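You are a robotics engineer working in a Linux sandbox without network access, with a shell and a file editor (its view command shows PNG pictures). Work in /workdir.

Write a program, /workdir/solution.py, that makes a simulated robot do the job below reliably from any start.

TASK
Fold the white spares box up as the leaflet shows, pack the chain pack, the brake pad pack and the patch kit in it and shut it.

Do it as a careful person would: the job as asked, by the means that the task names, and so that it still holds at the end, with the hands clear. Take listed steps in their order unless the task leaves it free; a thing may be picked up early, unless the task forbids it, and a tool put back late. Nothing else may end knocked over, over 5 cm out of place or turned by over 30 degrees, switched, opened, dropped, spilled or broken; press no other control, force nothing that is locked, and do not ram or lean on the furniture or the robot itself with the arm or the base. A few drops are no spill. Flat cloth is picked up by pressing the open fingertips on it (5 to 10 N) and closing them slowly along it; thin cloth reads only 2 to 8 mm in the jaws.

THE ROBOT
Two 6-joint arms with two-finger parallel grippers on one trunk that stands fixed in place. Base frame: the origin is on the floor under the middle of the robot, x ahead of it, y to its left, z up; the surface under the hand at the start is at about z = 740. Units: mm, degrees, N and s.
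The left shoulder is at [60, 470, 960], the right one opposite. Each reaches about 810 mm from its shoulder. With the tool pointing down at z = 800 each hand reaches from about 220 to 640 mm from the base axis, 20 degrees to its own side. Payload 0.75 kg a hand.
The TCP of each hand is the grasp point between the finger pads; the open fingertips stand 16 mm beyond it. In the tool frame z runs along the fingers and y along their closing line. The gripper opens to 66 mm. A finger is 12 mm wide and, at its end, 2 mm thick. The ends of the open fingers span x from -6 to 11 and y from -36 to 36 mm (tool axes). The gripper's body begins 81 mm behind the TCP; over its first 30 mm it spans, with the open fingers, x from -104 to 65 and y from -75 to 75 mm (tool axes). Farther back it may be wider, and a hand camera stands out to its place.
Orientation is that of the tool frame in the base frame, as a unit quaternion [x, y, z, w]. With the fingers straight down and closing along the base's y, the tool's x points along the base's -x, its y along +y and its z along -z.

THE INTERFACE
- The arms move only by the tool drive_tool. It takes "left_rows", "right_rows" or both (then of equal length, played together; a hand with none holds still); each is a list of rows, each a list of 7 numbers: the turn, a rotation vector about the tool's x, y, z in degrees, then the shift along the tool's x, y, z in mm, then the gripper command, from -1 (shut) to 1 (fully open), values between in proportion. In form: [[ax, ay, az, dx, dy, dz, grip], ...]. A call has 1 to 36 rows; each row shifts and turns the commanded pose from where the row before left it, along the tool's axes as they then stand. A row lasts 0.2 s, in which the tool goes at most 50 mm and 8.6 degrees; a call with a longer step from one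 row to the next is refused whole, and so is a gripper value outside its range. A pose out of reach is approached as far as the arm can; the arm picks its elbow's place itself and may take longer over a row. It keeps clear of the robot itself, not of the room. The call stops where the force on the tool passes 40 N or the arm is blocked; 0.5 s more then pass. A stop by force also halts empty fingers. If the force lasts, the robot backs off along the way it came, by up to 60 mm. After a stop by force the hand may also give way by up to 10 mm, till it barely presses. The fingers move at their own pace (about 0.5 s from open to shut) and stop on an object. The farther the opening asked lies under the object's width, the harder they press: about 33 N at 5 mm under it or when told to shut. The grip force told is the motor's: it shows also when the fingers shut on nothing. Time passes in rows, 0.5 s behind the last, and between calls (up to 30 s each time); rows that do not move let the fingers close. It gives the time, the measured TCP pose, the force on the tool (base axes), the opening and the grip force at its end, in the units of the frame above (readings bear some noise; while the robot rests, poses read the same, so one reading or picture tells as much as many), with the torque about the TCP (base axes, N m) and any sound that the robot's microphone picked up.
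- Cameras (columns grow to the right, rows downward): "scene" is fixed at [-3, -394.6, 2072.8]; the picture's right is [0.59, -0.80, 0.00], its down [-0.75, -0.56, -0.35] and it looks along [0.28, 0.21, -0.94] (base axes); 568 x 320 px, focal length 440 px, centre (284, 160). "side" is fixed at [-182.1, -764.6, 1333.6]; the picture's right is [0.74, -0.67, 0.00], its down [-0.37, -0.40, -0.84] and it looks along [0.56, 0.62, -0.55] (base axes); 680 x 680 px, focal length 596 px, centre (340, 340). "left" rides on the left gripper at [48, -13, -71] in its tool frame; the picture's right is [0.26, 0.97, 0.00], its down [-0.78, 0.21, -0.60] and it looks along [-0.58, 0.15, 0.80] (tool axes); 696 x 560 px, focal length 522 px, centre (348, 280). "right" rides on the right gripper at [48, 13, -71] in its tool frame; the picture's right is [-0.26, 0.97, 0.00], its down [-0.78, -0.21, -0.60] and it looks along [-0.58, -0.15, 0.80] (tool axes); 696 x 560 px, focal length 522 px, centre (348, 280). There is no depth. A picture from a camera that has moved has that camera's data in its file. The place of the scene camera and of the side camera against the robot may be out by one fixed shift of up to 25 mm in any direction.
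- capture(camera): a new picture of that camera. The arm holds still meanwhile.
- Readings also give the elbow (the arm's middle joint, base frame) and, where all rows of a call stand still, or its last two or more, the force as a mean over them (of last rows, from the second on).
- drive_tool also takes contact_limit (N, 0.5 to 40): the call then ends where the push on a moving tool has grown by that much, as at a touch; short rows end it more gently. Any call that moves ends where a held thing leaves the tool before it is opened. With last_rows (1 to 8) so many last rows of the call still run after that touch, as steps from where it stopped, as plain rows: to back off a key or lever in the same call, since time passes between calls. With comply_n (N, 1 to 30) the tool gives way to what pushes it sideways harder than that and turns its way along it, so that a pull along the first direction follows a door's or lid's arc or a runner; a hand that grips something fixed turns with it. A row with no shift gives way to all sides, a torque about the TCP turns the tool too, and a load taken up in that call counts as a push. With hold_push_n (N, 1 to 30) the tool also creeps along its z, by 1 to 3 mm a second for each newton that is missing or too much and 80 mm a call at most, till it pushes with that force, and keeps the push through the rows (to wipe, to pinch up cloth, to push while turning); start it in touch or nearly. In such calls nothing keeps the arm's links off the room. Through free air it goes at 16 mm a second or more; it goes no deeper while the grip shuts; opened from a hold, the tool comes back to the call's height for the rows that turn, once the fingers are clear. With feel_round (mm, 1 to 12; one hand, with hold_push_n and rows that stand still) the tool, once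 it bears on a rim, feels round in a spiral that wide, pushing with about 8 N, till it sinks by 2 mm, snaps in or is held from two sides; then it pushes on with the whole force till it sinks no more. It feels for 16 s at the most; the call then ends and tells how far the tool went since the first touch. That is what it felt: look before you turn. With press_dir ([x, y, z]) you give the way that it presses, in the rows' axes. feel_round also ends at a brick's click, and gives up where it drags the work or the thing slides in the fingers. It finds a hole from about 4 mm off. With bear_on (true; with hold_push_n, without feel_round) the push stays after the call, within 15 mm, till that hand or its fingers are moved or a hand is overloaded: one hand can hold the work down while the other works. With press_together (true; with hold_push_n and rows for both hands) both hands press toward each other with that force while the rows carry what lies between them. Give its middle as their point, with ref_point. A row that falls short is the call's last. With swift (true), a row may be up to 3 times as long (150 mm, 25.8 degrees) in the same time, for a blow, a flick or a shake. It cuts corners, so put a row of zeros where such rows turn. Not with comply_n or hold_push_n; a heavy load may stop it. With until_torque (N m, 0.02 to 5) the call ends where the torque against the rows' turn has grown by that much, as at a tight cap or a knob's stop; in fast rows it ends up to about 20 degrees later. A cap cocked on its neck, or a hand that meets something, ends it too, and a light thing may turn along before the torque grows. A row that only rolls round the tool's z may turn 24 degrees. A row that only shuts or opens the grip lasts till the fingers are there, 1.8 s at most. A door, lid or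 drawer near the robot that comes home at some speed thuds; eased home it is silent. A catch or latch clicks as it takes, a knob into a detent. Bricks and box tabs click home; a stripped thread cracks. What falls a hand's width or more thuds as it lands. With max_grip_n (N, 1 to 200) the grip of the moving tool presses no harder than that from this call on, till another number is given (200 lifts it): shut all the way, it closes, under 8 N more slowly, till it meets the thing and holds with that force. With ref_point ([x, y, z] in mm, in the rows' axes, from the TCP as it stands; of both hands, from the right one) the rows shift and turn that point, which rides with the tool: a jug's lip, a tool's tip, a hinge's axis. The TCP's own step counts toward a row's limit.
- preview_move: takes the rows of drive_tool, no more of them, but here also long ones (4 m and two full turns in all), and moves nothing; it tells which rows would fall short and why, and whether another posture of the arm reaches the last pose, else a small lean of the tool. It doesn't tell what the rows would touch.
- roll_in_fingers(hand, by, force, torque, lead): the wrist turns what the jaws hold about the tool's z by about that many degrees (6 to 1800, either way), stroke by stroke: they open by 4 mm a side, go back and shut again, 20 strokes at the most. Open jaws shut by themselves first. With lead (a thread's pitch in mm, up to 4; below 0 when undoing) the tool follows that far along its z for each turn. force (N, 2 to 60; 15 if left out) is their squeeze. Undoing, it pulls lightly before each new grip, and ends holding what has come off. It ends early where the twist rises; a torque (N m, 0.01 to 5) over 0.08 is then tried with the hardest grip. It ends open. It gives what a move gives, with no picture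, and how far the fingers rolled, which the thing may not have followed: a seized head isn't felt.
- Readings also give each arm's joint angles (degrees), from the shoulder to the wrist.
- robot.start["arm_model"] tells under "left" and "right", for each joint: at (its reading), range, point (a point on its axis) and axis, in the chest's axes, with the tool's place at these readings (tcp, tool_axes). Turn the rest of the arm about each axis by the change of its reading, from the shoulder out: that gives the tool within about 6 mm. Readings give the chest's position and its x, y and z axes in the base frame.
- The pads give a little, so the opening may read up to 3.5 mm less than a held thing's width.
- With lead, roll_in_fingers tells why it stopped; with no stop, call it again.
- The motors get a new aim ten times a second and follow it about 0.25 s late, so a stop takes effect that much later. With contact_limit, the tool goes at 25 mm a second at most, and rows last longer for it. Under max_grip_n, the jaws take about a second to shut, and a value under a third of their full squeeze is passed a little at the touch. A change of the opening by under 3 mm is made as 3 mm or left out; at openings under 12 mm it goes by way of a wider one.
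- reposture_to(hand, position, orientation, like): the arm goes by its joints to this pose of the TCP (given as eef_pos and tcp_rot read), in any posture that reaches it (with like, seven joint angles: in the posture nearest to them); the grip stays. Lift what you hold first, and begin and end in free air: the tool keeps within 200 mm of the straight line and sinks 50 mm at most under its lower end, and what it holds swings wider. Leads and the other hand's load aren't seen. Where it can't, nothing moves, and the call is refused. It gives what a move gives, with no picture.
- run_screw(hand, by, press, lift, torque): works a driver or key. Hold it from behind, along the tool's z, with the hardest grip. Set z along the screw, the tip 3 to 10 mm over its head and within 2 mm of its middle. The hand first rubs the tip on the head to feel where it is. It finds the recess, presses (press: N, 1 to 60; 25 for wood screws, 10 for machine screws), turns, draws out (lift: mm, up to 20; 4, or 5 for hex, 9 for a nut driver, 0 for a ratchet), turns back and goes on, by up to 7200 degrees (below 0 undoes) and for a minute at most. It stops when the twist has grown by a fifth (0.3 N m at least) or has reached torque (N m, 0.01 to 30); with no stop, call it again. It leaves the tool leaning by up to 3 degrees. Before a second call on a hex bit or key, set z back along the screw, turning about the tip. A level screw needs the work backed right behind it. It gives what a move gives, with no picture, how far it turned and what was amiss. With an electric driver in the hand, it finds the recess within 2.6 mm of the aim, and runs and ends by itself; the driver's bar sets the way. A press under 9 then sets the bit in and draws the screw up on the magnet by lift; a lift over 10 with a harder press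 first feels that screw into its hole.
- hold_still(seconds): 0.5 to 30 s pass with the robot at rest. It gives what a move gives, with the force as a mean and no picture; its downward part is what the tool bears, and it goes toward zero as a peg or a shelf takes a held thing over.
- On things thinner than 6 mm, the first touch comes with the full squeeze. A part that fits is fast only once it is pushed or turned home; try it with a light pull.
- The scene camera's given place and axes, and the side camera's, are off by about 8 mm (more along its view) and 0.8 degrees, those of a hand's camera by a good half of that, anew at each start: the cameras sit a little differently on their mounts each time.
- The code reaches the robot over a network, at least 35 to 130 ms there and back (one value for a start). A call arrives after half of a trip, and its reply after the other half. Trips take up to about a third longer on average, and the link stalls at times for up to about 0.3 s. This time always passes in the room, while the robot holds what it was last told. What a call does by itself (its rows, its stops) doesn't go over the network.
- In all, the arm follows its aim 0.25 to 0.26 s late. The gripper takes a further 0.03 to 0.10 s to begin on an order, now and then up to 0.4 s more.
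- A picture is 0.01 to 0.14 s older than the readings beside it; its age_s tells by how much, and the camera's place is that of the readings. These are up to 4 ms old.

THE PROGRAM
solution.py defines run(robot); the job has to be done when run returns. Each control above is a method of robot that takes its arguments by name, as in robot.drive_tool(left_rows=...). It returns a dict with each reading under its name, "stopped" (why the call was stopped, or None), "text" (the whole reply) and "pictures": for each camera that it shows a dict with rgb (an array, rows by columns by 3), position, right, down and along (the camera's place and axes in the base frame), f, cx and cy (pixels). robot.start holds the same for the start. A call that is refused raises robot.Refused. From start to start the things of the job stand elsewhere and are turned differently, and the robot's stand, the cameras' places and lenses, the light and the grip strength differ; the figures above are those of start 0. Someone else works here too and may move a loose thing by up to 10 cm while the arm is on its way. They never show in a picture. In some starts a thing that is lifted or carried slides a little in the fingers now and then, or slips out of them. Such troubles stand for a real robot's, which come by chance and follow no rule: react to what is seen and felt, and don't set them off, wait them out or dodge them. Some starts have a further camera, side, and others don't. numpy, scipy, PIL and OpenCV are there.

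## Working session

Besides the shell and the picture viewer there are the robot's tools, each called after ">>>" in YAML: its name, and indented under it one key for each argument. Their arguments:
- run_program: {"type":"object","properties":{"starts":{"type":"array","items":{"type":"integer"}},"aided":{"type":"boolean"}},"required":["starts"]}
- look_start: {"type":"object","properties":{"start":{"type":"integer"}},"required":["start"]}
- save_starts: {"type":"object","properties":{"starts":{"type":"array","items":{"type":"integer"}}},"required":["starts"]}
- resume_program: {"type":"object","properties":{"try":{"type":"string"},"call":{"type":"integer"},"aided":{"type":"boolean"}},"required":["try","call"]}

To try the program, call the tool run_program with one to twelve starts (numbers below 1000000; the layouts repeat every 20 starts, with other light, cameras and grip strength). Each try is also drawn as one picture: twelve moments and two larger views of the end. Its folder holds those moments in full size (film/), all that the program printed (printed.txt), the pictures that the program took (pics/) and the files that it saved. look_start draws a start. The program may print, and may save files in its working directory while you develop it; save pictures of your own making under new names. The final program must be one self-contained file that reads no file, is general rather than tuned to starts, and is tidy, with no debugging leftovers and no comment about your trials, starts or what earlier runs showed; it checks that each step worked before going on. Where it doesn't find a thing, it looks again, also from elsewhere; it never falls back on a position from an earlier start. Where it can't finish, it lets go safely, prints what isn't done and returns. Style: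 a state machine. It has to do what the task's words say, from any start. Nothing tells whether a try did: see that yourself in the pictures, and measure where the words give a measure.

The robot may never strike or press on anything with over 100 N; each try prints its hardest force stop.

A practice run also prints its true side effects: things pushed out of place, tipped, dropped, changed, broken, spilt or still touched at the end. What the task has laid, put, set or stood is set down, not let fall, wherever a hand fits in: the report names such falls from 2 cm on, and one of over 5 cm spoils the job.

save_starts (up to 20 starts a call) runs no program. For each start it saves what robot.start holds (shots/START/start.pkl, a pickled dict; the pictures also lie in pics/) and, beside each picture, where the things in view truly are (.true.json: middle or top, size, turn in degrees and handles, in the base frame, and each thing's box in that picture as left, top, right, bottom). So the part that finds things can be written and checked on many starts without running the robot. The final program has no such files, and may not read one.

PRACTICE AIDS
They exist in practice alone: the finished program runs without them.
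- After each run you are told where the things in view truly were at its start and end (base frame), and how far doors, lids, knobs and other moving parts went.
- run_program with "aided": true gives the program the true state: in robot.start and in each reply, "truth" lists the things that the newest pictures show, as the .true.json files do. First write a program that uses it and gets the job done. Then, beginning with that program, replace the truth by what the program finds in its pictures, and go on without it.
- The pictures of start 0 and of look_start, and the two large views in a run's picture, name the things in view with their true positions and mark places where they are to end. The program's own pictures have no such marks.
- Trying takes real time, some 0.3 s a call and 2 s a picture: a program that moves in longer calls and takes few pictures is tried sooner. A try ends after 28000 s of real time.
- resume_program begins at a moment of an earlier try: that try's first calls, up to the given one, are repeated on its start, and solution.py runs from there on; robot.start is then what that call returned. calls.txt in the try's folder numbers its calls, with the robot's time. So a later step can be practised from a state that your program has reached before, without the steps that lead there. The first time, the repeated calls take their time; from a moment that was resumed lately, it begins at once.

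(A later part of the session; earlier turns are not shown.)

```bash
cd /workdir; cat dev/e_hinge.py; cat dev/f_folds.py
```

```text
# ---------------------------------------------------------------- working a crease

LENGTH = {"far side": 53.5, "near side": 53.5, "far wing": 45.2, "near wing": 45.2, "flap": 46.0, "inner": 55.4,
          "front": 61.0}
GRASP_AT = {"far side": (0, 30, -30), "near side": (0, 30, -30), "far wing": (17,), "near wing": (-17,),
            "flap": (0, 30, -30), "inner": (0,), "front": (0,)}
SET_SHARE = 0.6                 # of the angle at which a crease is held for some seconds, this much stays
LEVEL = -2.8                    # the lean at which one open fingertip stands on card and the other on the bench


def creases_of(name):
    """The two creases of the front wall's rim lie so close together that they are worked as one."""
    return ("rim", "inner") if name == "inner" else (name,)


def bend(box, name):
    return sum(box[crease] for crease in creases_of(name))


def sprung_back(name, peak):
    return max(0.0, 0.577 * (peak - 14.8 * len(creases_of(name))))


class Hinge:
    """The plane across a crease: `out` along the unfolded panel, `up` from its parent, `along` the crease."""

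    def __init__(self, box, name, along=0.0, flip=1, slant=0.0):
        first = creases_of(name)[0]
        point, self.axis = box.crease(first)
        self.up = box.placed[PANELS[first][0]][0][:, 2]
        self.out = np.cross(self.up, self.axis)
        self.origin = point + self.axis * along + self.out * (RIM / 2 if name == "inner" else 0)
        self.outer, self.inner, self.slant = flip, -flip, slant

    def at(self, out, up):
        return self.origin + self.out * out + self.up * up

    def polar(self, radius, angle):
        return self.at(radius * cos(angle), radius * sin(angle))

    def axes(self, lean):
        """Fingers that close across the crease, the hand leaning toward the parent by this angle."""
        across = self.out * cos(lean) + self.up * sin(lean)
        return rot(across, self.slant) @ frame(self.out * sin(lean) - self.up * cos(lean), self.outer * across)

    def thumb(self, inset, lean, gap, height=0.0, press=0.0, pull=0.0, **options):
        """The inner fingertip on the parent panel, this far from the crease."""
        return Pose(self.at(-inset, CARD / 2 + height), self.axes(lean), gap, self.inner,
                    -self.up * press - self.out * pull, **options)


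def gap_on_edge(length, inset, angle, lean):
    """The opening at which the outer finger keeps the hold that it took on the edge of a panel at this angle."""
    depth = length * sin(angle)
    across = depth + inset * sin(lean)
    return inset * cos(lean) + np.sqrt(max(0.0, length ** 2 - across ** 2)) - 0.1 * depth


def fold_over_path(length, angle, goal):
    """The thumb's inset, and the leans and openings that take the outer fingertip round the crease toward the goal."""
    inset = min(length + 5, FULL_GAP - 5.5 - length * (cos(angle) - 0.1 * sin(angle)))
    first, last = FULL_GAP - inset, np.clip(0.55 * inset, 17, 26)
    path, peak = [], angle
    for turn in np.linspace(0, goal, 17)[1:]:
        radius = first + (last - first) * min(1, turn / 90)
        tip = vec(inset + radius * cos(turn) + CARD / 2 * sin(turn), radius * sin(turn) - CARD / 2 * (1 + cos(turn)))
        lean, gap = np.degrees(np.arctan2(tip[1], tip[0])), min(FULL_GAP, np.linalg.norm(tip))
        edge = vec(inset + length * cos(turn), length * sin(turn))
        if lean > 48 or gap < 14 or edge @ (cos(lean) - 0.1 * sin(lean), sin(lean) + 0.1 * cos(lean)) < 2:
            break
        path.append((lean, gap))
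        peak = turn
    return inset, path, peak


def swung(box, angle):
    """The box with its lid swung up by this angle: the back wall takes most of it until it stands upright."""
    lid = max(angle - 90, angle / 10)
    return box.but({"back": angle - lid, "lid": lid})


def pinch(box, panel, spot, toward, flip, gap=0.0, sink=0.0, **options):
    """A finger on each face of a panel, their tips at a spot of the flat blank and pointing `toward` in its plane."""
    R = box.placed[panel][0]
    return Pose(box.at(*spot, CARD / 2, panel) - sink * EZ, frame(R @ vec(*toward, 0), flip * R[:, 2]), gap, **options)


def backed_off(pose, distance, pace=25.0):
    return pose.shifted(-distance * pose.R[:, 2], pace)


def leaning(hand, tip, tilt, spin=0.0):
    """Fingers that point down and, by this tilt, away from the hand's shoulder."""
    away = unit((tip - SHOULDER[hand]) * (1, 1, 0))
    return frame(away * sin(tilt) - EZ * cos(tilt), np.cross(EZ, away)) @ rot(EZ, spin)


# ---------------------------------------------------------------- folding

SAFE = BENCH + 115              # fingertips at this height pass over everything but the raised lid
STATION = vec(390, -222)        # here the right hand reaches every edge of the blank, clear of stand and leaflet


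class Folds:
    """The ways of folding a crease and of moving the blank."""

    def __init__(self, body, sight):
        self.body, self.sight, self.arms = body, sight, body.arms

    def approach(self, hand, plan, ways, height=100):
        """Picks the easiest way for plan(box, *way), looks from above its first pose, and returns that way."""
        costs = []
        for toll, *way in ways:
            poses = plan(self.sight.box, *way)
            costs.append(toll + self.arms[hand].strain([poses[0].shifted(height * EZ)] + poses))
        if min(costs) == np.inf:
            raise Setback("the place is out of reach")
        way = ways[int(np.argmin(costs))][1:]
        log(f'[{min(costs):.0f}', *way, ']') #dev
        self.body.travel(hand, plan(self.sight.box, *way)[0].shifted(height * EZ), SAFE)
        self.sight.look(hand)
        return way

    def over_crease(self, name, plan):
        ways = [(abs(along) / 3 + 4 * abs(slant), along, flip, slant)
                for along in GRASP_AT[name] for flip in (1, -1) for slant in (0, 10, -10)]
        way = self.approach("right", lambda box, *way: plan(Hinge(box, name, *way), bend(box, name)), ways)
        return Hinge(self.sight.box, name, *way), bend(self.sight.box, name)

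    def expect(self, name, angle, doubt=8):
        for crease in creases_of(name):
            self.sight.expect(crease, angle / len(creases_of(name)), doubt / len(creases_of(name)))

    def thumb_stroke(self, name):
        """One fingertip pins the parent panel, the other nips the free edge, and the hand rolls about the first."""
        arm, work, length = self.arms["right"], self.body.work, LENGTH[name]
        top, press = 44, 24
        hinge, angle = self.over_crease(name, lambda h, _: [h.thumb(8, LEVEL, FULL_GAP), h.thumb(8, top, 40)])
        margin, aside = (-1.5, 12 + angle / 5) if name == "front" else (4.5, angle / 5)
        inset = min(FULL_GAP - margin - gap_on_edge(length, 0, angle, 0), 11 + angle / 3)
        gap = gap_on_edge(length, inset, angle, LEVEL)
        wide = min(FULL_GAP, gap + 5 + angle / 8)
        self.sight.stirred(6, 1.5)
        self.body.move("right", hinge.thumb(inset - aside, LEVEL, wide, (70 if name == "front" else 22) + length * sin(angle)),
                       hinge.thumb(inset - aside, LEVEL, wide, 10, pace=12), hinge.thumb(inset, LEVEL, wide, 6, pace=6))
        work("right", hinge.thumb(inset, LEVEL, wide, pace=4), hinge.thumb(inset, LEVEL, wide, press=press),
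             hinge.thumb(inset, LEVEL, gap, press=press, grip=wide), hinge.thumb(inset, LEVEL, gap, press=press, grip=gap - 14),
             max_grip_n=12)
        slid = gap - arm.gap
        log(f'{angle:.0f}:g?{gap:.0f}'); where(self, hinge, name) #dev
        leans = np.linspace(LEVEL, top, 9)[1:]
        gaps = [gap_on_edge(length, inset, angle, lean) - slid for lean in leans]
        work("right", *(hinge.thumb(inset, lean, g, press=press - lean / 7, grip=max(0, g - 9)) for lean, g in zip(leans, gaps)))
        where(self, hinge, name) #dev
        peak = top + np.degrees(np.arcsin(min(1, (inset - slid) * sin(top) / length + sin(angle))))
        held = arm.squeeze > 5 or angle > 20
        self.expect(name, max(angle, sprung_back(name, peak)) if held else angle + 4)
        work("right", hinge.thumb(inset, top, arm.gap, press=5, grip=arm.gap),
             *(hinge.thumb(inset, top - 10 * t, arm.gap + (FULL_GAP - arm.gap) * t, press=4) for t in (0.25, 0.5, 0.75, 1, 1)),
             hinge.thumb(inset, top - 15, FULL_GAP, 15), hinge.thumb(inset, 5, FULL_GAP, 60), max_grip_n=200)

    def fold_over(self, name, goal):
        """One fingertip pins the parent panel while the other goes round the crease, behind the raised panel."""
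        def plan(hinge, angle):
            inset, path, _ = fold_over_path(LENGTH[name], angle, goal)
            return [hinge.thumb(inset, lean, gap, press=16) for lean, gap in [(0, FULL_GAP)] + path]
        hinge, angle = self.over_crease(name, plan)
        inset, path, peak = fold_over_path(LENGTH[name], angle, goal)
        poses = plan(hinge, angle)
        self.sight.stirred(6, 1.5)
        self.expect(name, max(angle, SET_SHARE * (peak - 10)))
        self.body.move("right", hinge.thumb(inset - 8, 0, FULL_GAP, 60), hinge.thumb(inset - 8, 0, FULL_GAP, 15, pace=15),
                       hinge.thumb(inset, 0, FULL_GAP, 7, pace=6))
        self.body.work("right", hinge.thumb(inset, 0, FULL_GAP, pace=4), *poses, poses[-1], max_grip_n=200)
        self.body.dwell(9)
        log(f'a{inset:.0f} pk{peak:.0f}'); where(self, hinge, name) #dev
        self.body.work("right", *(hinge.thumb(inset, lean, gap, press=8) for lean, gap in path[-2:5:-2]),
                       hinge.thumb(inset, 15, FULL_GAP, press=4), hinge.thumb(inset, 5, FULL_GAP, 60))

    def pinch_and_lean(self, name, goal, lift=-4.0):
        """Takes a raised panel by its faces and swings it about its crease."""
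        radius = 22

        def held(hinge, angle, gap=0.0, sink=0.0, **options):
            return Pose(hinge.polar(radius, angle) + sink * EZ, hinge.axes(angle - 90), gap, **options)

        def plan(hinge, angle):
            lean = np.clip(angle - 62, -30, 0)
            tip = hinge.at(LENGTH[name] * cos(angle) + 9 + (LENGTH[name] * sin(angle) - 19) * np.tan(np.radians(lean)), 19)
            return [Pose(tip, hinge.axes(lean), 50, hinge.outer), held(hinge, lean + 90, pace=5),
                    held(hinge, lean + 90, sink=-2, grip=0)] + [
                held(hinge, a, sink=lift * min(1, (a - lean - 90) / 40), grip=0, pace=14) for a in np.linspace(lean + 95, goal, 6)]
        hinge, angle = self.over_crease(name, plan)
        poses = plan(hinge, angle)
        self.sight.stirred(8, 2.5)
        self.body.move("right", backed_off(poses[0], 55), backed_off(poses[0], 0, 12))
        self.body.work("right", *poses[1:3], max_grip_n=200)
        where(self, hinge, name) #dev
        if not 0.8 < self.arms["right"].gap < 6:
            raise Setback(f"the {name} is not between the fingers")
        self.body.work("right", *poses[3:])
        self.body.dwell(14)
        where(self, hinge, name) #dev
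        rest = SET_SHARE * goal
        self.sight.expect(name, rest, 8)
        self.body.work("right", *(held(hinge, a, grip=0, pace=14) for a in np.linspace(goal, rest + 5, 4)),
                       held(hinge, rest + 5, grip=24))
        self.body.move("right", backed_off(held(hinge, rest + 5, 24), 60))

    def shove(self, target, spot=(0, 0)):
        """Drags the blank to a place by pressing on its base."""
        def plan(box, spin):
            R, start = rot(EZ, spin) @ DOWN, box.at(*spot, CARD)
            shift = np.r_[target - box.origin[:2], 0]
            drag = 6 * unit(shift)
            return [Pose(start, R, 0), Pose(start, R, 0, push=-12 * EZ), Pose(start + shift, R, 0, push=drag - 12 * EZ, pace=12),
                    Pose(start + shift, R, 0, push=-3 * EZ)]
        poses = plan(self.sight.box, *self.approach("right", plan, [(abs(s) / 10, s) for s in (0, 90, -90)]))
        self.body.move("right", poses[0].shifted(10 * EZ))
        self.body.work("right", poses[0].shifted(0, 5), *poses[1:])
        for name, value in zip("xy", target):
            self.sight.expect(name, value, 6)
        self.sight.stirred(0, 2)
        self.body.move("right", poses[-1].shifted(70 * EZ))

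    def take(self, hand, pose, shut):
        """Slides the open fingers onto a panel and shuts them."""
        self.body.move(hand, backed_off(pose, 45), backed_off(pose, 0, 12))
        self.body.work(hand, Pose(shut.tip(), shut.R, 14, pace=6), Pose(shut.tip(), shut.R, 14, grip=0), max_grip_n=200)
        self.arms[hand].aim = shut
        log(f'g{self.arms[hand].gap:.1f}') #dev
        if not 0.8 < self.arms[hand].gap < 7:
            raise Setback("the card is not between the fingers")

    def let_go(self, hand, pose, gap=20):
        self.body.work(hand, pose, Pose(pose.tip(), pose.R, gap, grip=gap))
        self.body.move(hand, backed_off(Pose(pose.tip(), pose.R, gap), 55))

    def carry(self, x, y, yaw):
        """Moves the box on the bench by one of its side walls."""
        def plan(box, s, along, flip, slant):
            name = "far side" if s > 0 else "near side"
            def hold(box, **options):
                return pinch(box, name, (s * 126, along), (-s * cos(slant), sin(slant)), flip, **options)
            held = box.but({name: max(box[name], 80)})
            there = held.but({"x": x, "y": y, "yaw": yaw})
            return [hold(box.but({name: (box[name] + held[name]) / 2}), gap=32), hold(held, grip=0), hold(there, grip=0, pace=12)]
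        ways = [(abs(slant) + abs(along) / 4 + 20 * (along > 0), s, along, flip, slant) for s in (1, -1) for along in (-40, 0, 40)
                for flip in (1, -1) for slant in (0, 15, 30) if self.sight.box["far side" if s > 0 else "near side"] > 55]
        way = self.approach("right", plan, ways)
        beside, held, there = plan(self.sight.box, *way)
        self.sight.stirred(6, 2)
        self.take("right", beside, held)
        for name, value, doubt in (("x", x, 5), ("y", y, 5), ("yaw", yaw, 2.5)):
            self.sight.expect(name, value, doubt)
        self.let_go("right", there, 30)

    def hold_down(self, hand, spot, panel="base", force=12, tilts=(0, 10, 20, 30)):
        """Leaves a hand's shut fingertips pressing on a flat panel."""
        def plan(box, tilt, spin):
            tip = box.at(*spot, CARD, panel)
            return [Pose(tip, leaning(hand, tip, tilt, spin), 0)]
        way = self.approach(hand, plan, [(k * 10 + abs(spin) / 3, tilt, spin) for k, tilt in enumerate(tilts) for spin in (0, 90, -90)])
        pose, = plan(self.sight.box, *way)
        self.body.move(hand, pose.shifted(12 * EZ))
        self.body.work(hand, pose.shifted(0, 5), Pose(pose.tip(), pose.R, 0, push=-force * EZ))

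    def lift_off(self, hand, height=70):
        self.body.move(hand, self.arms[hand].aim.shifted(height * EZ))

    def fold_ear(self, name):
        """Takes an ear by its top edge and turns it well past the right angle, since it springs back."""
        side, goal = PANELS[name][0], 150
        s, t = (1 if "far" in name else -1), (1 if "front" in name else -1)

        def plan(box, upright, flip):
            def hold(wall, angle, **options):
                return pinch(box.but({side: wall, name: angle}), name, (s * 137, t * (EAR_V + 33)), (-s, 0), flip, **options)
            wall = max(upright, box[side])
            return [hold((box[side] + wall) / 2, box[name], gap=30)] + [
                hold(wall, angle, grip=0, pace=20) for angle in np.r_[np.linspace(box[name], goal, 9), 125, 105, 90]]
        way = self.approach("right", plan, [(abs(upright - 80), upright, flip) for upright in (80, 87) for flip in (1, -1)])
        beside, *held = plan(self.sight.box, *way)
        self.sight.stirred(2, 0.7)
        self.take("right", beside, held[0])
        self.sight.expect(name, 87, 6)
        self.body.work("right", *held[1:-3])
        self.body.dwell(9)
        log(f'{self.body.robot.T[name]:.0f} g{self.arms["right"].gap:.1f}') #dev
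        self.body.work("right", *held[-3:-1])
        self.let_go("right", held[-1])

    def pin(self, spot, panel, gap, leans, force=16):
        """Leaves the right hand's fingertips pressing on a flat panel, side by side, the hand leaning toward the lid."""
        def plan(box, lean):
            return [Pose(box.but({"front": 0}).at(*spot, CARD, panel), frame(box.v * sin(lean) - EZ * cos(lean), box.u), gap)]
        pose, = plan(self.sight.box, *self.approach("right", plan, [(20 * k, lean) for k, lean in enumerate(leans)]))
        self.body.move("right", pose.shifted(12 * EZ))
        self.body.work("right", pose.shifted(0, 5), Pose(pose.tip(), pose.R, pose.gap, push=-force * EZ))

    def lever_inner_wall(self, goal, along):
        """A finger of the left hand goes under the inner wall and levers it over, which bends the rim first."""
        def bent(box, angle):
            rim = np.clip(angle - 34, angle / 3, 90)
            return box.but({"rim": rim, "inner": angle - rim})

        def plan(box, flip, slant):
            hinge, first = Hinge(box, "inner", along, flip, slant), max(0, bend(box, "inner") - 25)
            R, poses = hinge.axes(-41), []
            for angle in np.linspace(first, goal, 11):
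                tip = bent(box, angle).at(along, HALF_V + WALL + RIM + 33 + 9 * min(1, angle / 100), 0, "inner")
                tip[2] = max(tip[2], BENCH + 3)
                gap = FULL_GAP - (40 * min(1, angle / 65) if along else 0)
                poses.append(Pose(tip, R, gap, hinge.outer, 3 * (hinge.up * cos(angle) - hinge.out * sin(angle)) * (angle > first), pace=8))
            return [poses[0].shifted(36 * hinge.out + 11 * hinge.up), poses[0].shifted(27 * hinge.out, 6)] + poses
        poses = plan(self.sight.box, *self.approach("left", plan, [(abs(slant), flip, slant) for flip in (1, -1) for slant in (0, -10, -20)]))
        self.sight.stirred(4, 2)
        self.body.move("left", *poses[:2])
        def show(): T = self.body.robot.T; log(f"{T['front']:.0f},{T['rim']:.0f},{T['inner']:.0f}") #dev
        self.body.work("left", *poses[2:8], max_grip_n=200)
        show() #dev
        self.body.work("left", *poses[8:])
        show() #dev
        self.body.dwell(8)
        show(); self.body.robot.capture(camera='side') #dev
        for name in creases_of("inner"):
            self.sight.expect(name, SET_SHARE * bent(self.sight.box, goal)[name], 6)
        self.body.work("left", *poses[-2:-9:-1], backed_off(poses[-8], 45))
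        self.lift_off("left")

    def roll_front(self):
        """The left hand pushes the front wall up, turns the inner wall down over the ears and squeezes its tabs home."""
        def plan(box, along, flip, slant):
            hinge, steepest = Hinge(box, "front", along, flip), -46
            poses = [Pose(box.but({"front": angle}).at(along, HALF_V + 34, 0, "front"), hinge.axes(steepest), FULL_GAP,
                          hinge.outer, -3 * hinge.out * (angle > 70), pace=12) for angle in np.linspace(box["front"] - 14, 84, 8)]
            for t in np.linspace(0, 1, 10):
                turned = bend(box, "inner") + (155 - bend(box, "inner")) * t + 40 * t * (1 - t)
                rim = box["rim"] + (90 - box["rim"]) * t
                rolled = box.but({"front": 81 + 7 * t ** 2, "rim": rim, "inner": turned - rim})
                behind = rolled.at(along, HALF_V + 30 - 16 * t, 0, "front")
                across = behind - rolled.at(along, HALF_V + WALL + RIM + 40 + 5 * t, 0, "inner")
                hinge.slant, lean = slant * t, np.degrees(np.arctan2(across @ hinge.up, across @ hinge.out))
                poses.append(Pose(behind, hinge.axes(np.clip(lean, steepest, -2)), max(14, np.linalg.norm(across)), hinge.outer,
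                                  -2 * hinge.out - 6 * t * hinge.up, pace=6))
            return [poses[0].shifted(35 * hinge.out + 12 * hinge.up)] + poses
        ways = [(abs(slant), -20, 1, slant) for slant in (0, -10, -20)]
        way = self.approach("left", plan, ways)
        poses = plan(self.sight.box, *way)
        self.sight.stirred(5, 2)
        self.body.move("left", poses[0])
        def show(k): T = self.body.robot.T; log('\n', k, brief(T), f'g{self.arms["left"].gap:.1f} N{self.arms["left"].squeeze:.0f}', self.arms['left'].force, self.arms['right'].force, self.sight.box.R.T @ (self.arms['left'].pose().tip(0) - vec(T['x'], T['y'], 740)), self.body.heard) #dev
        self.body.work("left", *poses[1:9], max_grip_n=200)
        self.body.work("left", *poses[9:13])
        self.body.work("left", *poses[13:])
        show(0); self.body.robot.capture(camera='right') #dev
        box = self.sight.box
        def astride(height, lean, gap, **options):
            hinge = Hinge(box, "front", *way)
            return Pose(hinge.at(CARD / 2, height), hinge.axes(lean), gap, hinge.outer, **options)
        self.body.work("left", astride(8, -8, 36, pace=5), astride(4, -4, 40, pace=3, push=-3 * EZ), astride(4, -4, 40, pace=3))
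        show(1) #dev
        self.body.work("left", astride(6, -2, 30, pace=3), astride(6, -2, 24, grip=0, pace=3), astride(6, -2, 24, grip=0, pace=3))
        show(2) #dev
        for k in range(3):
            for lean in (-18, -2):
                self.body.work("left", astride(8, lean, self.arms["left"].gap, grip=0, pace=6))
                show(lean) #dev
            if self.body.heard: break
        self.body.robot.capture(camera='right') #dev
        self.let_go("left", astride(8, -2, 10, grip=0), 24)

    def behind_lid(self, plan, ways=((0, 1, 0), (0, -1, 0), (20, 1, 15), (20, -1, 15), (20, 1, -15), (20, -1, -15))):
        """Poses of the right hand, leaning back, with its lower fingertip at the points that plan(box) gives with their gaps."""
        def poses(box, flip, slant):
            hinge = Hinge(box, "back", 0, flip, slant)
            return [Pose(point, hinge.axes(-41), gap, hinge.outer, pace=pace) for point, gap, pace in plan(box)]
        return poses(self.sight.box, *self.approach("right", poses, list(ways)))

    def raise_lid(self):
        """A finger goes under the flap and swings the lid up, which bends the back wall as far as the sides."""
        def plan(box):
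            arc = [(swung(box, angle).at(0, FLAP_V - 16, 0, "flap"), FULL_GAP, 16) for angle in np.linspace(0, 112, 15)]
            return [(box.at(0, FLAP_V - 60, 14), FULL_GAP, 25), (box.at(0, FLAP_V - 48, 4), FULL_GAP, 6),
                    (box.at(0, FLAP_V - 18, 5), FULL_GAP, 8)] + arc[1:]
        poses = self.behind_lid(plan)
        self.body.move("right", *poses[:2])
        self.sight.expect("back", 52, 8)
        self.sight.expect("lid", 8, 8)
        self.body.work("right", *poses[2:9], max_grip_n=200)
        log(brief(self.body.robot.T)) #dev
        self.body.work("right", *poses[9:])
        self.body.dwell(8)
        log(brief(self.body.robot.T)); self.body.robot.capture(camera='side') #dev
        self.body.work("right", *poses[-2:-10:-1])
        self.body.move("right", backed_off(poses[-9], 45))

    def lower_lid(self, along=45):
        """Swings the lid forward until its wings are between the sides, and holds it there."""
        def plan(box):
            first = box["back"] + box["lid"] - 14
            return [(swung(box, angle).at(along, FLAP_V + 18, 0, "lid"), np.interp(angle, (115, 140), (FULL_GAP, 20)), 14)
                    for angle in np.linspace(first, 148, 14)]
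        poses = self.behind_lid(plan)
        self.body.move("right", backed_off(poses[0], 50), poses[0])
        self.sight.expect("back", 89, 2)
        self.sight.expect("lid", 58, 4)
        self.body.work("right", *poses[1:9], max_grip_n=200)
        log(brief(self.body.robot.T)) #dev
        self.body.work("right", *poses[9:])
        log(brief(self.body.robot.T)); self.body.robot.capture(camera='side') #dev

    def tuck_flap(self, along=-35):
        """The left fingertips take the lid over by its flap, and fold that in while the right hand backs the box."""
        def plan(box, flip, lean):
            R = frame(-box.v * sin(lean) - EZ * cos(lean), flip * box.u)
            rest = box["flap"]
            path = [(box["lid"] - 6, rest, 0), (63, rest + 8, 1), (64, (rest + 112) / 2, 3), (66, 108, 6), (72, 108, 6), (78, 104, 6)]
            return [Pose(box.but({"lid": lid, "flap": flap}).at(along, FLAP_V - 24, 0, "flap"), R, 24, push=-push * box.v - 2 * EZ * (push > 0), pace=6)
                    for lid, flap, push in path]
        poses = plan(self.sight.box, *self.approach("left", plan, [(abs(lean - 38), flip, lean) for flip in (1, -1) for lean in (30, 38)], 50))
        def show(k): T = self.body.robot.T; log('\n', k, brief(T), self.arms['left'].force, self.arms['right'].force, self.body.heard); self.body.robot.capture(camera='side') #dev
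        self.body.move("left", poses[0])
        self.body.work("left", poses[1])
        show(1) #dev
        box, R = self.sight.box, self.arms["right"].aim.R
        stop = Pose(box.at(along, -HALF_V - 3, 38), R, 0, pace=5)
        self.body.move("right", self.arms["right"].aim.shifted(25 * EZ), stop.shifted(85 * EZ - 25 * box.v), stop.shifted(-15 * box.v))
        self.body.work("right", stop)
        show(2) #dev
        self.body.work("left", *poses[2:4])
        show(3) #dev
        self.body.work("left", *poses[4:])
        show(4) #dev
        self.sight.expect("lid", 80, 4)
        self.sight.expect("flap", 98, 4)
        self.body.move("left", poses[-1].shifted(25 * box.v + 8 * EZ, 10), poses[-1].shifted(25 * box.v + 60 * EZ))
        show(5) #dev
        top = Pose(box.at(along, 50, WALL + CARD), poses[0].R, 24, pace=8)
        self.body.move("left", top.shifted(55 * EZ))
        self.body.work("left", top, Pose(top.tip(), top.R, 24, push=-10 * EZ))
        self.body.dwell(5)
        show(6) #dev
        self.body.move("left", top.shifted(60 * EZ))
        self.body.move("right", stop.shifted(-30 * box.v), stop.shifted(-30 * box.v + 100 * EZ))
        self.body.dwell(5)
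        show(7) #dev
```

```bash
cd /workdir; cat dev/b_vision.py; cat dev/d_sight.py
```

```text
# ---------------------------------------------------------------- pictures

def sample(image, pixels, order=1):
    return map_coordinates(image, [pixels[..., 1] - 0.5, pixels[..., 0] - 0.5], order=order, cval=np.nan)


class View:
    """A picture with its camera's pose, which is uncertain by `doubt` (mm, degrees) about `pivot`."""

    def __init__(self, picture, R, position, pivot=None, doubt=(3.0, 0.5)):
        self.rgb = picture["rgb"].astype(np.float32)
        self.f, self.centre = picture["f"], vec(picture["cx"], picture["cy"])
        self.R0, self.position0 = R, np.asarray(position, float)
        self.pivot = self.position0 if pivot is None else pivot
        self.doubt = np.repeat(np.asarray(doubt, float), 3)
        self.hidden = np.zeros(self.rgb.shape[:2], np.float32)
        self.card = cv2.GaussianBlur(np.log(self.rgb[..., 2] + 25), (0, 0), 0.8)
        self.correct(np.zeros(6))

    def correct(self, error):
        self.error = error
        turn = from_rotvec(error[3:])
        self.R = turn @ self.R0
        self.position = self.pivot + turn @ (self.position0 - self.pivot) + error[:3]

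    def project(self, points):
        c = (points - self.position) @ self.R
        return self.centre + self.f * c[..., :2] / np.maximum(c[..., 2:], 1.0)

    def on_plane(self, pixels, z):
        pixels = (np.asarray(pixels, float) - self.centre) / self.f
        rays = np.concatenate([pixels, np.ones(pixels.shape[:-1] + (1,))], -1) @ self.R.T
        return self.position + rays * (z - self.position[2]) / rays[..., 2:]

    def hide(self, parts, margin):
        """Marks what these convex parts cover."""
        mask = np.zeros(self.hidden.shape, np.uint8)
        for part in parts:
            depth = (part - self.position) @ self.R[:, 2] - 8
            ahead, behind = np.flatnonzero(depth > 0), np.flatnonzero(depth <= 0)
            if len(ahead):
                cuts = [part[i] + (part[j] - part[i]) * depth[i] / (depth[i] - depth[j]) for i in ahead for j in behind]
                pixels = self.project(np.vstack([part[ahead], *cuts])).clip(-2e4, 2e4)
                cv2.fillConvexPoly(mask, cv2.convexHull(pixels.astype(np.int32)), 1)
        self.hidden = np.maximum(self.hidden, cv2.dilate(mask, np.ones((2 * margin + 1,) * 2, np.uint8)))

    def shows(self, pixels):
        return sample(self.hidden, pixels, 0) == 0


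def edge_peaks(image, pixels, normals, reach, polarity):
    """The three strongest steps along each normal: their offsets and strengths."""
    offsets = np.arange(-reach - 1, reach + 1.1, 0.5 if reach < 12 else 1.0)
    step = offsets[1] - offsets[0]
    slope = np.gradient(sample(image, pixels[:, None] + normals[:, None] * offsets[:, None]), step, axis=1)
    slope = np.nan_to_num(np.where(polarity[:, None] == 0, abs(slope), slope * polarity[:, None]))
    before, here, after = slope[:, :-2], slope[:, 1:-1], slope[:, 2:]
    peaks = np.where((here > before) & (here >= after) & (here > 0), here, 0)
    best = np.argsort(-peaks, axis=1)[:, :3]
    before, here, after, strength = (np.take_along_axis(a, best, 1) for a in (before, here, after, peaks))
    shift = 0.5 * (before - after) / np.minimum(before - 2 * here + after, -1e-9)
    return offsets[1:-1][best] + step * shift.clip(-1, 1), strength


# ---------------------------------------------------------------- where a hand's camera really sits

MOUNT = {hand: (frame(vec(-0.5772, -0.153 * s, 0.8021), vec(-0.7753, -0.2057 * s, -0.5971)), vec(48.1, 12.7 * s, -70.7))
         for hand, s in MIRROR.items()}
FINGER_EDGES = [((5.8, 0.18, 16.68), (-0.7, 0.08, 16.48)), ((7.8, 3.1, 14.7), (13.7, 14.7, -13.3)),
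                ((-3.1, 0.3, 14.0), (-14.7, 3.5, -18.6))]


def find_mount(hand, picture, gap):
    """The camera's pose in the tool frame, from the outlines of the open fingers, and the share that fits."""
    t = np.linspace(0, 1, 12)[:, None]
    points = np.vstack([np.add(a, np.subtract(b, a) * t) for a, b in FINGER_EDGES]) + (0, gap / 2, 0)
    along = np.repeat([unit(np.subtract(b, a)) for a, b in FINGER_EDGES], len(t), 0)
    points, along = (np.vstack([a * (1, -1, 1), a]) for a in (points, along))
    view = View(picture, *MOUNT[hand], doubt=(3.5, 0.4))
    bright = cv2.GaussianBlur(np.log(view.rgb.max(2) + 25), (0, 0), 0.8)
    pixels = view.project(points)
    middles = np.repeat(pixels.reshape(2, -1, 2).mean(1), len(points) // 2, 0)
    normals = unit((view.project(points + 0.1 * along) - pixels)[:, ::-1] * (-1, 1))
    normals *= np.sign(((pixels - middles) * normals).sum(1))[:, None]
    coarse = cv2.GaussianBlur(bright, (0, 0), 2.5)
    shifts = cuboid(*[np.arange(-12, 12.1, 1.0)] * 3)
    tried = view.project(points[::2] - shifts[:, None])
    steps = np.nan_to_num(sample(coarse, tried + 4 * normals[::2]) - sample(coarse, tried - 4 * normals[::2]))
    view.correct(np.r_[shifts[np.tanh(3 * steps).sum(1).argmax()], 0, 0, 0])
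    for reach in (10, 5, 3):
        pixels = view.project(points)
        offsets, strength = edge_peaks(bright, pixels, normals, reach, np.ones(len(points)))
        found = pixels + normals * offsets[:, :1]
        for _ in range(4):
            miss = ((found - view.project(points)) * normals).sum(1)
            weight = (strength[:, 0] > 0.02) / (1 + (4 * miss / reach) ** 2) ** 2 / 0.4 ** 2
            J = view_jacobian(view, points, pixel_gradient(view, points, normals))
            H = J.T @ (J * weight[:, None]) + np.diag(view.doubt ** -2)
            view.correct(view.error + np.linalg.solve(H, J.T @ (weight * miss) - view.error / view.doubt ** 2))
    return (view.R, view.position), np.mean((abs(miss) < 1.2) & (strength[:, 0] > 0.02))


def pixel_gradient(view, points, normals):
    """How far each point's picture moves along its normal when the point moves."""
    c = (points - view.position) @ view.R
    inward = -(normals * c[:, :2]).sum(1) / c[:, 2]
    return np.column_stack([normals, inward]) * (view.f / c[:, 2:]) @ view.R.T


def view_jacobian(view, points, gradient):
    return -np.hstack([gradient, np.radians(np.cross(points - view.pivot, gradient))])


# ---------------------------------------------------------------- fitting the box to pictures

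def make_edge_points():
    """Points along the panels' outlines: panel, flat place, outward direction and the crease they lie on, if any."""
    rows = []
    for index, (name, (_, _, _, outline)) in enumerate(PANELS.items()):
        creases = [c for c in CREASES if c == name or PANELS[c][0] == name]
        for loop in [outline] + (SLOTS if name == "base" else []):
            for a, b in zip(loop, np.roll(loop, -1, 0)):
                length, along = np.linalg.norm(b - a), unit(b - a)
                on = [c for c in creases if max(abs(np.cross(vec(*p, CARD / 2) - PANELS[c][1], PANELS[c][2])[2])
                                                for p in (a, b)) < 0.1]
                if length > 8:
                    for t in np.linspace(3, length - 3, max(2, int(length / 5))):
                        rows.append((index, *(a + along * t), along[1], -along[0], CREASES.index(on[0]) if on else -1))
    rows = np.array(rows)
    flat = np.column_stack([rows[:, 1:3], np.full(len(rows), CARD / 2)])
    return rows[:, 0].astype(int), flat, np.column_stack([rows[:, 3:5], np.zeros(len(rows))]), rows[:, 5].astype(int)


EDGE_PANEL, EDGE_FLAT, EDGE_OUT, EDGE_CREASE = make_edge_points()


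def carries(crease, panel):
    return panel is not None and (panel == crease or carries(crease, PANELS[panel][0]))


CARRIED = {crease: np.array([carries(crease, panel) for panel in PANELS]) for crease in CREASES}


def inside(outline, points):
    a, b = outline, np.roll(outline, -1, 0)
    x, y = points[:, :1], points[:, 1:2]
    crosses = (a[:, 1] > y) != (b[:, 1] > y)
    return (crosses & (x < a[:, 0] + (y - a[:, 1]) * (b[:, 0] - a[:, 0]) / (b[:, 1] - a[:, 1] + 1e-9))).sum(1) % 2 == 1


def first_hit(box, eye, targets):
    """For each ray from the eye through a target: how far beyond the target it meets card, and which panel."""
    distance = np.linalg.norm(targets - eye, axis=1)
    rays = (targets - eye) / distance[:, None]
    nearest, which = np.full(len(targets), np.inf), np.full(len(targets), -1)
    for index, (name, (R, t)) in enumerate(box.placed.items()):
        start, local = (eye - t) @ R, rays @ R
        outline = PANELS[name][3]
        for w in (0, CARD):
            length = (w - start[2]) / np.where(abs(local[:, 2]) < 1e-6, 1e-6, local[:, 2])
            spot = start[:2] + local[:, :2] * length[:, None]
            hit = (length > 0) & (length < nearest) & (spot > outline.min(0)).all(1) & (spot < outline.max(0)).all(1)
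            hit[hit] = inside(outline, spot[hit])
            if name == "base":
                hit[hit] = ~(inside(SLOTS[0], spot[hit]) | inside(SLOTS[1], spot[hit]))
            nearest[hit], which[hit] = length[hit], index
    return nearest - distance, which


def place(box, panels, flat):
    R, t = (np.array(a)[panels] for a in zip(*box.placed.values()))
    return np.einsum("nij,nj->ni", R, flat) + t


class Edges:
    """The outlines of the box's faces that a view should show."""

    def __init__(self, box, view, everywhere=False):
        panel, flat, out, crease = EDGE_PANEL, EDGE_FLAT, EDGE_OUT, EDGE_CREASE
        middle = place(box, panel, flat)
        outward = place(box, panel, flat + out) - middle
        up = place(box, panel, flat + EZ) - middle
        to_eye = unit(view.position - middle)
        facing = (up * to_eye).sum(1)
        flat = flat + EZ * (np.sign(facing) * CARD / 2)[:, None]
        points = place(box, panel, flat)
        pixels = view.project(points)
        keep = (abs(facing) > 0.06) & ((points - view.position) @ view.R[:, 2] > 20) & (crease < 0)
        keep &= everywhere | view.shows(pixels)
        panel, flat, points, pixels, outward, up, to_eye = (a[keep] for a in (panel, flat, points, pixels, outward, up, to_eye))
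        normals = unit((view.project(points + np.cross(up, outward)) - pixels)[:, ::-1] * (-1, 1))
        normals *= np.sign(((view.project(points + outward) - pixels) * normals).sum(1))[:, None]
        clear = first_hit(box, view.position, points - 0.6 * outward)[0] > -1.0
        across = unit(outward - to_eye * (outward * to_eye).sum(1)[:, None])
        beyond, behind = first_hit(box, view.position, points + 1.2 * across)
        cut_face = (outward * to_eye).sum(1) > 0.3
        clear &= beyond > -2.0
        clear &= (behind < 0) | (behind == panel) | (beyond > 4) | cut_face
        self.polarity = np.where((behind < 0) | cut_face, -1, 0)[clear]
        self.panel, self.flat, self.points, self.outward, self.pixels, self.normals = (
            a[clear] for a in (panel, flat, points, across, pixels, normals))


def box_jacobian(box, panels, points, gradient):
    columns = [gradient, np.radians(np.cross(points - box.origin, gradient))]
    for name in CREASES:
        point, axis = box.crease(name)
        columns.append(np.radians((np.cross(axis, points - point) * gradient).sum(1)) * CARRIED[name][panels])
    return np.column_stack(columns)


def search_bench(box, view, reach, turn, step):
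    """The place on the bench, within this reach and turn, where the box's outline fits the picture best."""
    edges = Edges(box, view, everywhere=True)
    chosen = np.flatnonzero(edges.polarity)
    chosen = chosen[::max(1, len(chosen) // 120)]
    points, outward = edges.points[chosen] - box.origin, edges.outward[chosen]
    depth = max(100.0, (box.origin - view.position) @ view.R[:, 2])
    blurred = cv2.GaussianBlur(view.card, (0, 0), max(0.8, 0.45 * step * view.f / depth))
    blurred[view.hidden > 0] = np.nan
    offsets = np.arange(-(reach // step), reach // step + 1) * step
    shifts = cuboid(offsets, offsets, (0,))
    best = (-np.inf, None)
    turn_step = step / 3.5
    for angle in np.arange(-(turn // turn_step), turn // turn_step + 1) * turn_step:
        R = rot(EZ, angle)
        within, without = (sample(blurred, view.project(box.origin + (points + side * outward) @ R.T + shifts[:, None]), 0)
                           for side in (-step, step))
        scores = np.nan_to_num(np.tanh(4 * (within - without)) - 0.25).sum(1)
        if scores.max() > best[0]:
            best = (scores.max(), vec(*shifts[scores.argmax(), :2], angle))
    return best[1]


BOX_VALUES = Box.POSE + CREASES
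CAMERAS = HANDS + ("scene", "side")
OF_CAMERA = {name: slice(len(BOX_VALUES) + 6 * k, len(BOX_VALUES) + 6 * k + 6) for k, name in enumerate(CAMERAS)}


def box_of(values):
    return Box(**dict(zip(BOX_VALUES, values)))


class Fit:
    """Refines a belief (the box's values and the cameras' errors, with their covariance) on one picture's edges.

    `basis` turns a change of the camera's six values into a change of the view's pose.
    """

    def __init__(self, values, covariance, view, camera, basis, start, reaches):
        count, own = len(values), OF_CAMERA[camera]
        prior = np.diag(np.r_[np.zeros(count), view.doubt ** -2.0])
        prior[:count, :count] = np.linalg.inv(covariance)
        x = np.r_[start - values, np.zeros(6)]
        self.box = box_of(start)
        view.correct(basis @ x[own])
        for reach in reaches:
            edges = Edges(self.box, view)
            offsets, strength = edge_peaks(view.card, edges.pixels, edges.normals, reach, edges.polarity)
            ends = edges.pixels[:, None] + edges.normals[:, None] * offsets[..., None]
            strength = np.where(view.shows(ends), np.clip((strength - 0.006) / 0.03, 0, 1), 0)
            slack = 0.4 * view.f / np.linalg.norm(edges.points - view.position, axis=1)
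            for scale in reach * vec(0.6, 0.45, 0.33, 0.25, 0.2):
                points = place(self.box, edges.panel, edges.flat)
                misses = offsets - ((view.project(points) - edges.pixels) * edges.normals).sum(1)[:, None]
                spread = np.hypot(scale, slack)
                weights = strength / (1 + (misses / spread[:, None]) ** 2) ** 2
                best = weights.argmax(1)[:, None]
                miss, weight, seen = (np.take_along_axis(a, best, 1)[:, 0] for a in (misses, weights, strength))
                weight = weight / (2 * spread) ** 2
                gradient = pixel_gradient(view, points, edges.normals)
                J = np.zeros((len(points), count + 6))
                J[:, :len(BOX_VALUES)] = box_jacobian(self.box, edges.panel, points, gradient)
                J[:, count:] = view_jacobian(view, points, gradient)
                J[:, own] = J[:, count:] @ basis
                H = prior + J.T @ (J * weight[:, None])
                x = x + np.linalg.solve(H, J.T @ (weight * miss) - prior @ x)
                self.box = box_of(values + x[:count])
                view.correct(basis @ x[own] + x[count:])
        self.values, self.covariance = values + x[:count], np.linalg.inv(H)[:count, :count]
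        self.edges, self.hit = edges, (abs(miss) < 1.0 + 1.5 * slack) & (seen > 0.1)
        self.surprise = x @ prior @ x
        outline = edges.polarity != 0
        self.count = int(self.hit[outline].sum())
        self.share = self.count / max(1, outline.sum())

    def support(self, panel):
        """How many edge points of what hangs on this crease were found, and how many were looked for."""
        hit = self.hit[CARRIED[panel][self.edges.panel]]
        return int(hit.sum()), len(hit)


# ---------------------------------------------------------------- keeping track of the box

class Sight:
    """What is believed of the box, of the arms' joint offsets and of the fixed cameras' errors."""

    def __init__(self, body):
        self.body = body
        doubts = np.r_[500, 500, 0.5, 0.05, 0.05, 180, np.full(len(CREASES), 0.1),
                       np.tile(vec(0.6, 1.0, 1.0, 2.5, 2.5, 2.5), 2), np.tile(vec(15, 15, 18, 0.8, 0.8, 0.8), 2)]
        self.values, self.covariance = np.zeros(len(doubts)), np.diag(doubts ** 2)
        self.values[:3] = 400, -200, BENCH
        self.mounts = dict(MOUNT)
        self.last_q = {hand: arm.read_q for hand, arm in body.arms.items()}

    @property
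    def box(self):
        return box_of(self.values)

    def doubt(self, name):
        k = BOX_VALUES.index(name)
        return np.sqrt(self.covariance[k, k])

    def expect(self, name, value, doubt):
        """Forgets what was known of a value of the box in favour of this guess."""
        k = BOX_VALUES.index(name)
        self.covariance[k], self.covariance[:, k] = 0, 0
        self.values[k], self.covariance[k, k] = value, doubt ** 2

    def stirred(self, shift, turn):
        """Allows for the box having slid by about this much."""
        for name, doubt in (("x", shift), ("y", shift), ("yaw", turn)):
            k = BOX_VALUES.index(name)
            self.covariance[k, k] += doubt ** 2

    def learn_mount(self, hand):
        picture = self.body.robot.capture(camera=hand)["pictures"][hand]
        mount, share = find_mount(hand, picture, self.body.arms[hand].gap)
        if share > 0.6:
            self.mounts[hand] = mount
        return share > 0.6

    def view(self, camera):
        """A new picture, posed as believed, and how that pose follows the camera's six values."""
        picture = self.body.robot.capture(camera=camera)["pictures"][camera]
        return self.posed(camera, picture)

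    def posed(self, camera, picture):
        if camera in HANDS:
            arm = self.body.arms[camera]
            p, R = chain(camera, arm.q)[:2]
            turn, place_in_tool = self.mounts[camera]
            view = View(picture, R @ turn, p + R @ place_in_tool, p, (0.4, 0.15))
            basis = jacobian(camera, arm.q)
        else:
            error = self.values[OF_CAMERA[camera]]
            axes = np.column_stack([picture[key] for key in ("right", "down", "along")])
            view = View(picture, from_rotvec(error[3:]) @ axes, picture["position"] + error[:3], doubt=(0.3, 0.02))
            basis = np.eye(6)
        for hand, arm in self.body.arms.items():
            p, R = chain(hand, arm.q)[:2]
            parts = gripper_parts(hand, arm.gap)
            if hand == camera:
                view.hide([part @ R.T + p for part in parts[:4]], 8)
            else:
                view.hide([part @ R.T + p for part in parts] + arm_parts(hand, arm.q), 10 if camera in HANDS else 4)
        return view, basis

    def drift(self, hand):
        """The offsets change a little with the posture."""
        q = self.body.arms[hand].read_q
        k = np.arange(len(self.values))[OF_CAMERA[hand]]
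        self.covariance[k, k] += (min(1.0, abs(q - self.last_q[hand]).max() / 40) * vec(0.05, 0.1, 0.1, 0.3, 0.3, 0.3)) ** 2
        self.last_q[hand] = q

    def accept(self, fit):
        self.values, self.covariance = fit.values, fit.covariance
        for hand, arm in self.body.arms.items():
            arm.recalibrate(self.values[OF_CAMERA[hand]])

    def fit(self, camera, view, basis, search=None, reaches=(24, 12, 6, 3)):
        start = self.values.copy()
        if search:
            view.correct(np.zeros(6))
            start[[0, 1, 5]] += search_bench(self.box, view, *search)
        return Fit(self.values, self.covariance, view, camera, basis, start, reaches)

    def look(self, camera, search=None, reaches=(24, 12, 6, 3)):
        """Updates the belief from a new picture; returns the fit if the picture bears it out."""
        if camera in HANDS:
            self.drift(camera)
        view, basis = self.view(camera)
        fit = self.fit(camera, view, basis, search, reaches)
        if fit.count >= 25 and fit.share >= 0.7:
            self.accept(fit)
            return fit
        return None
```

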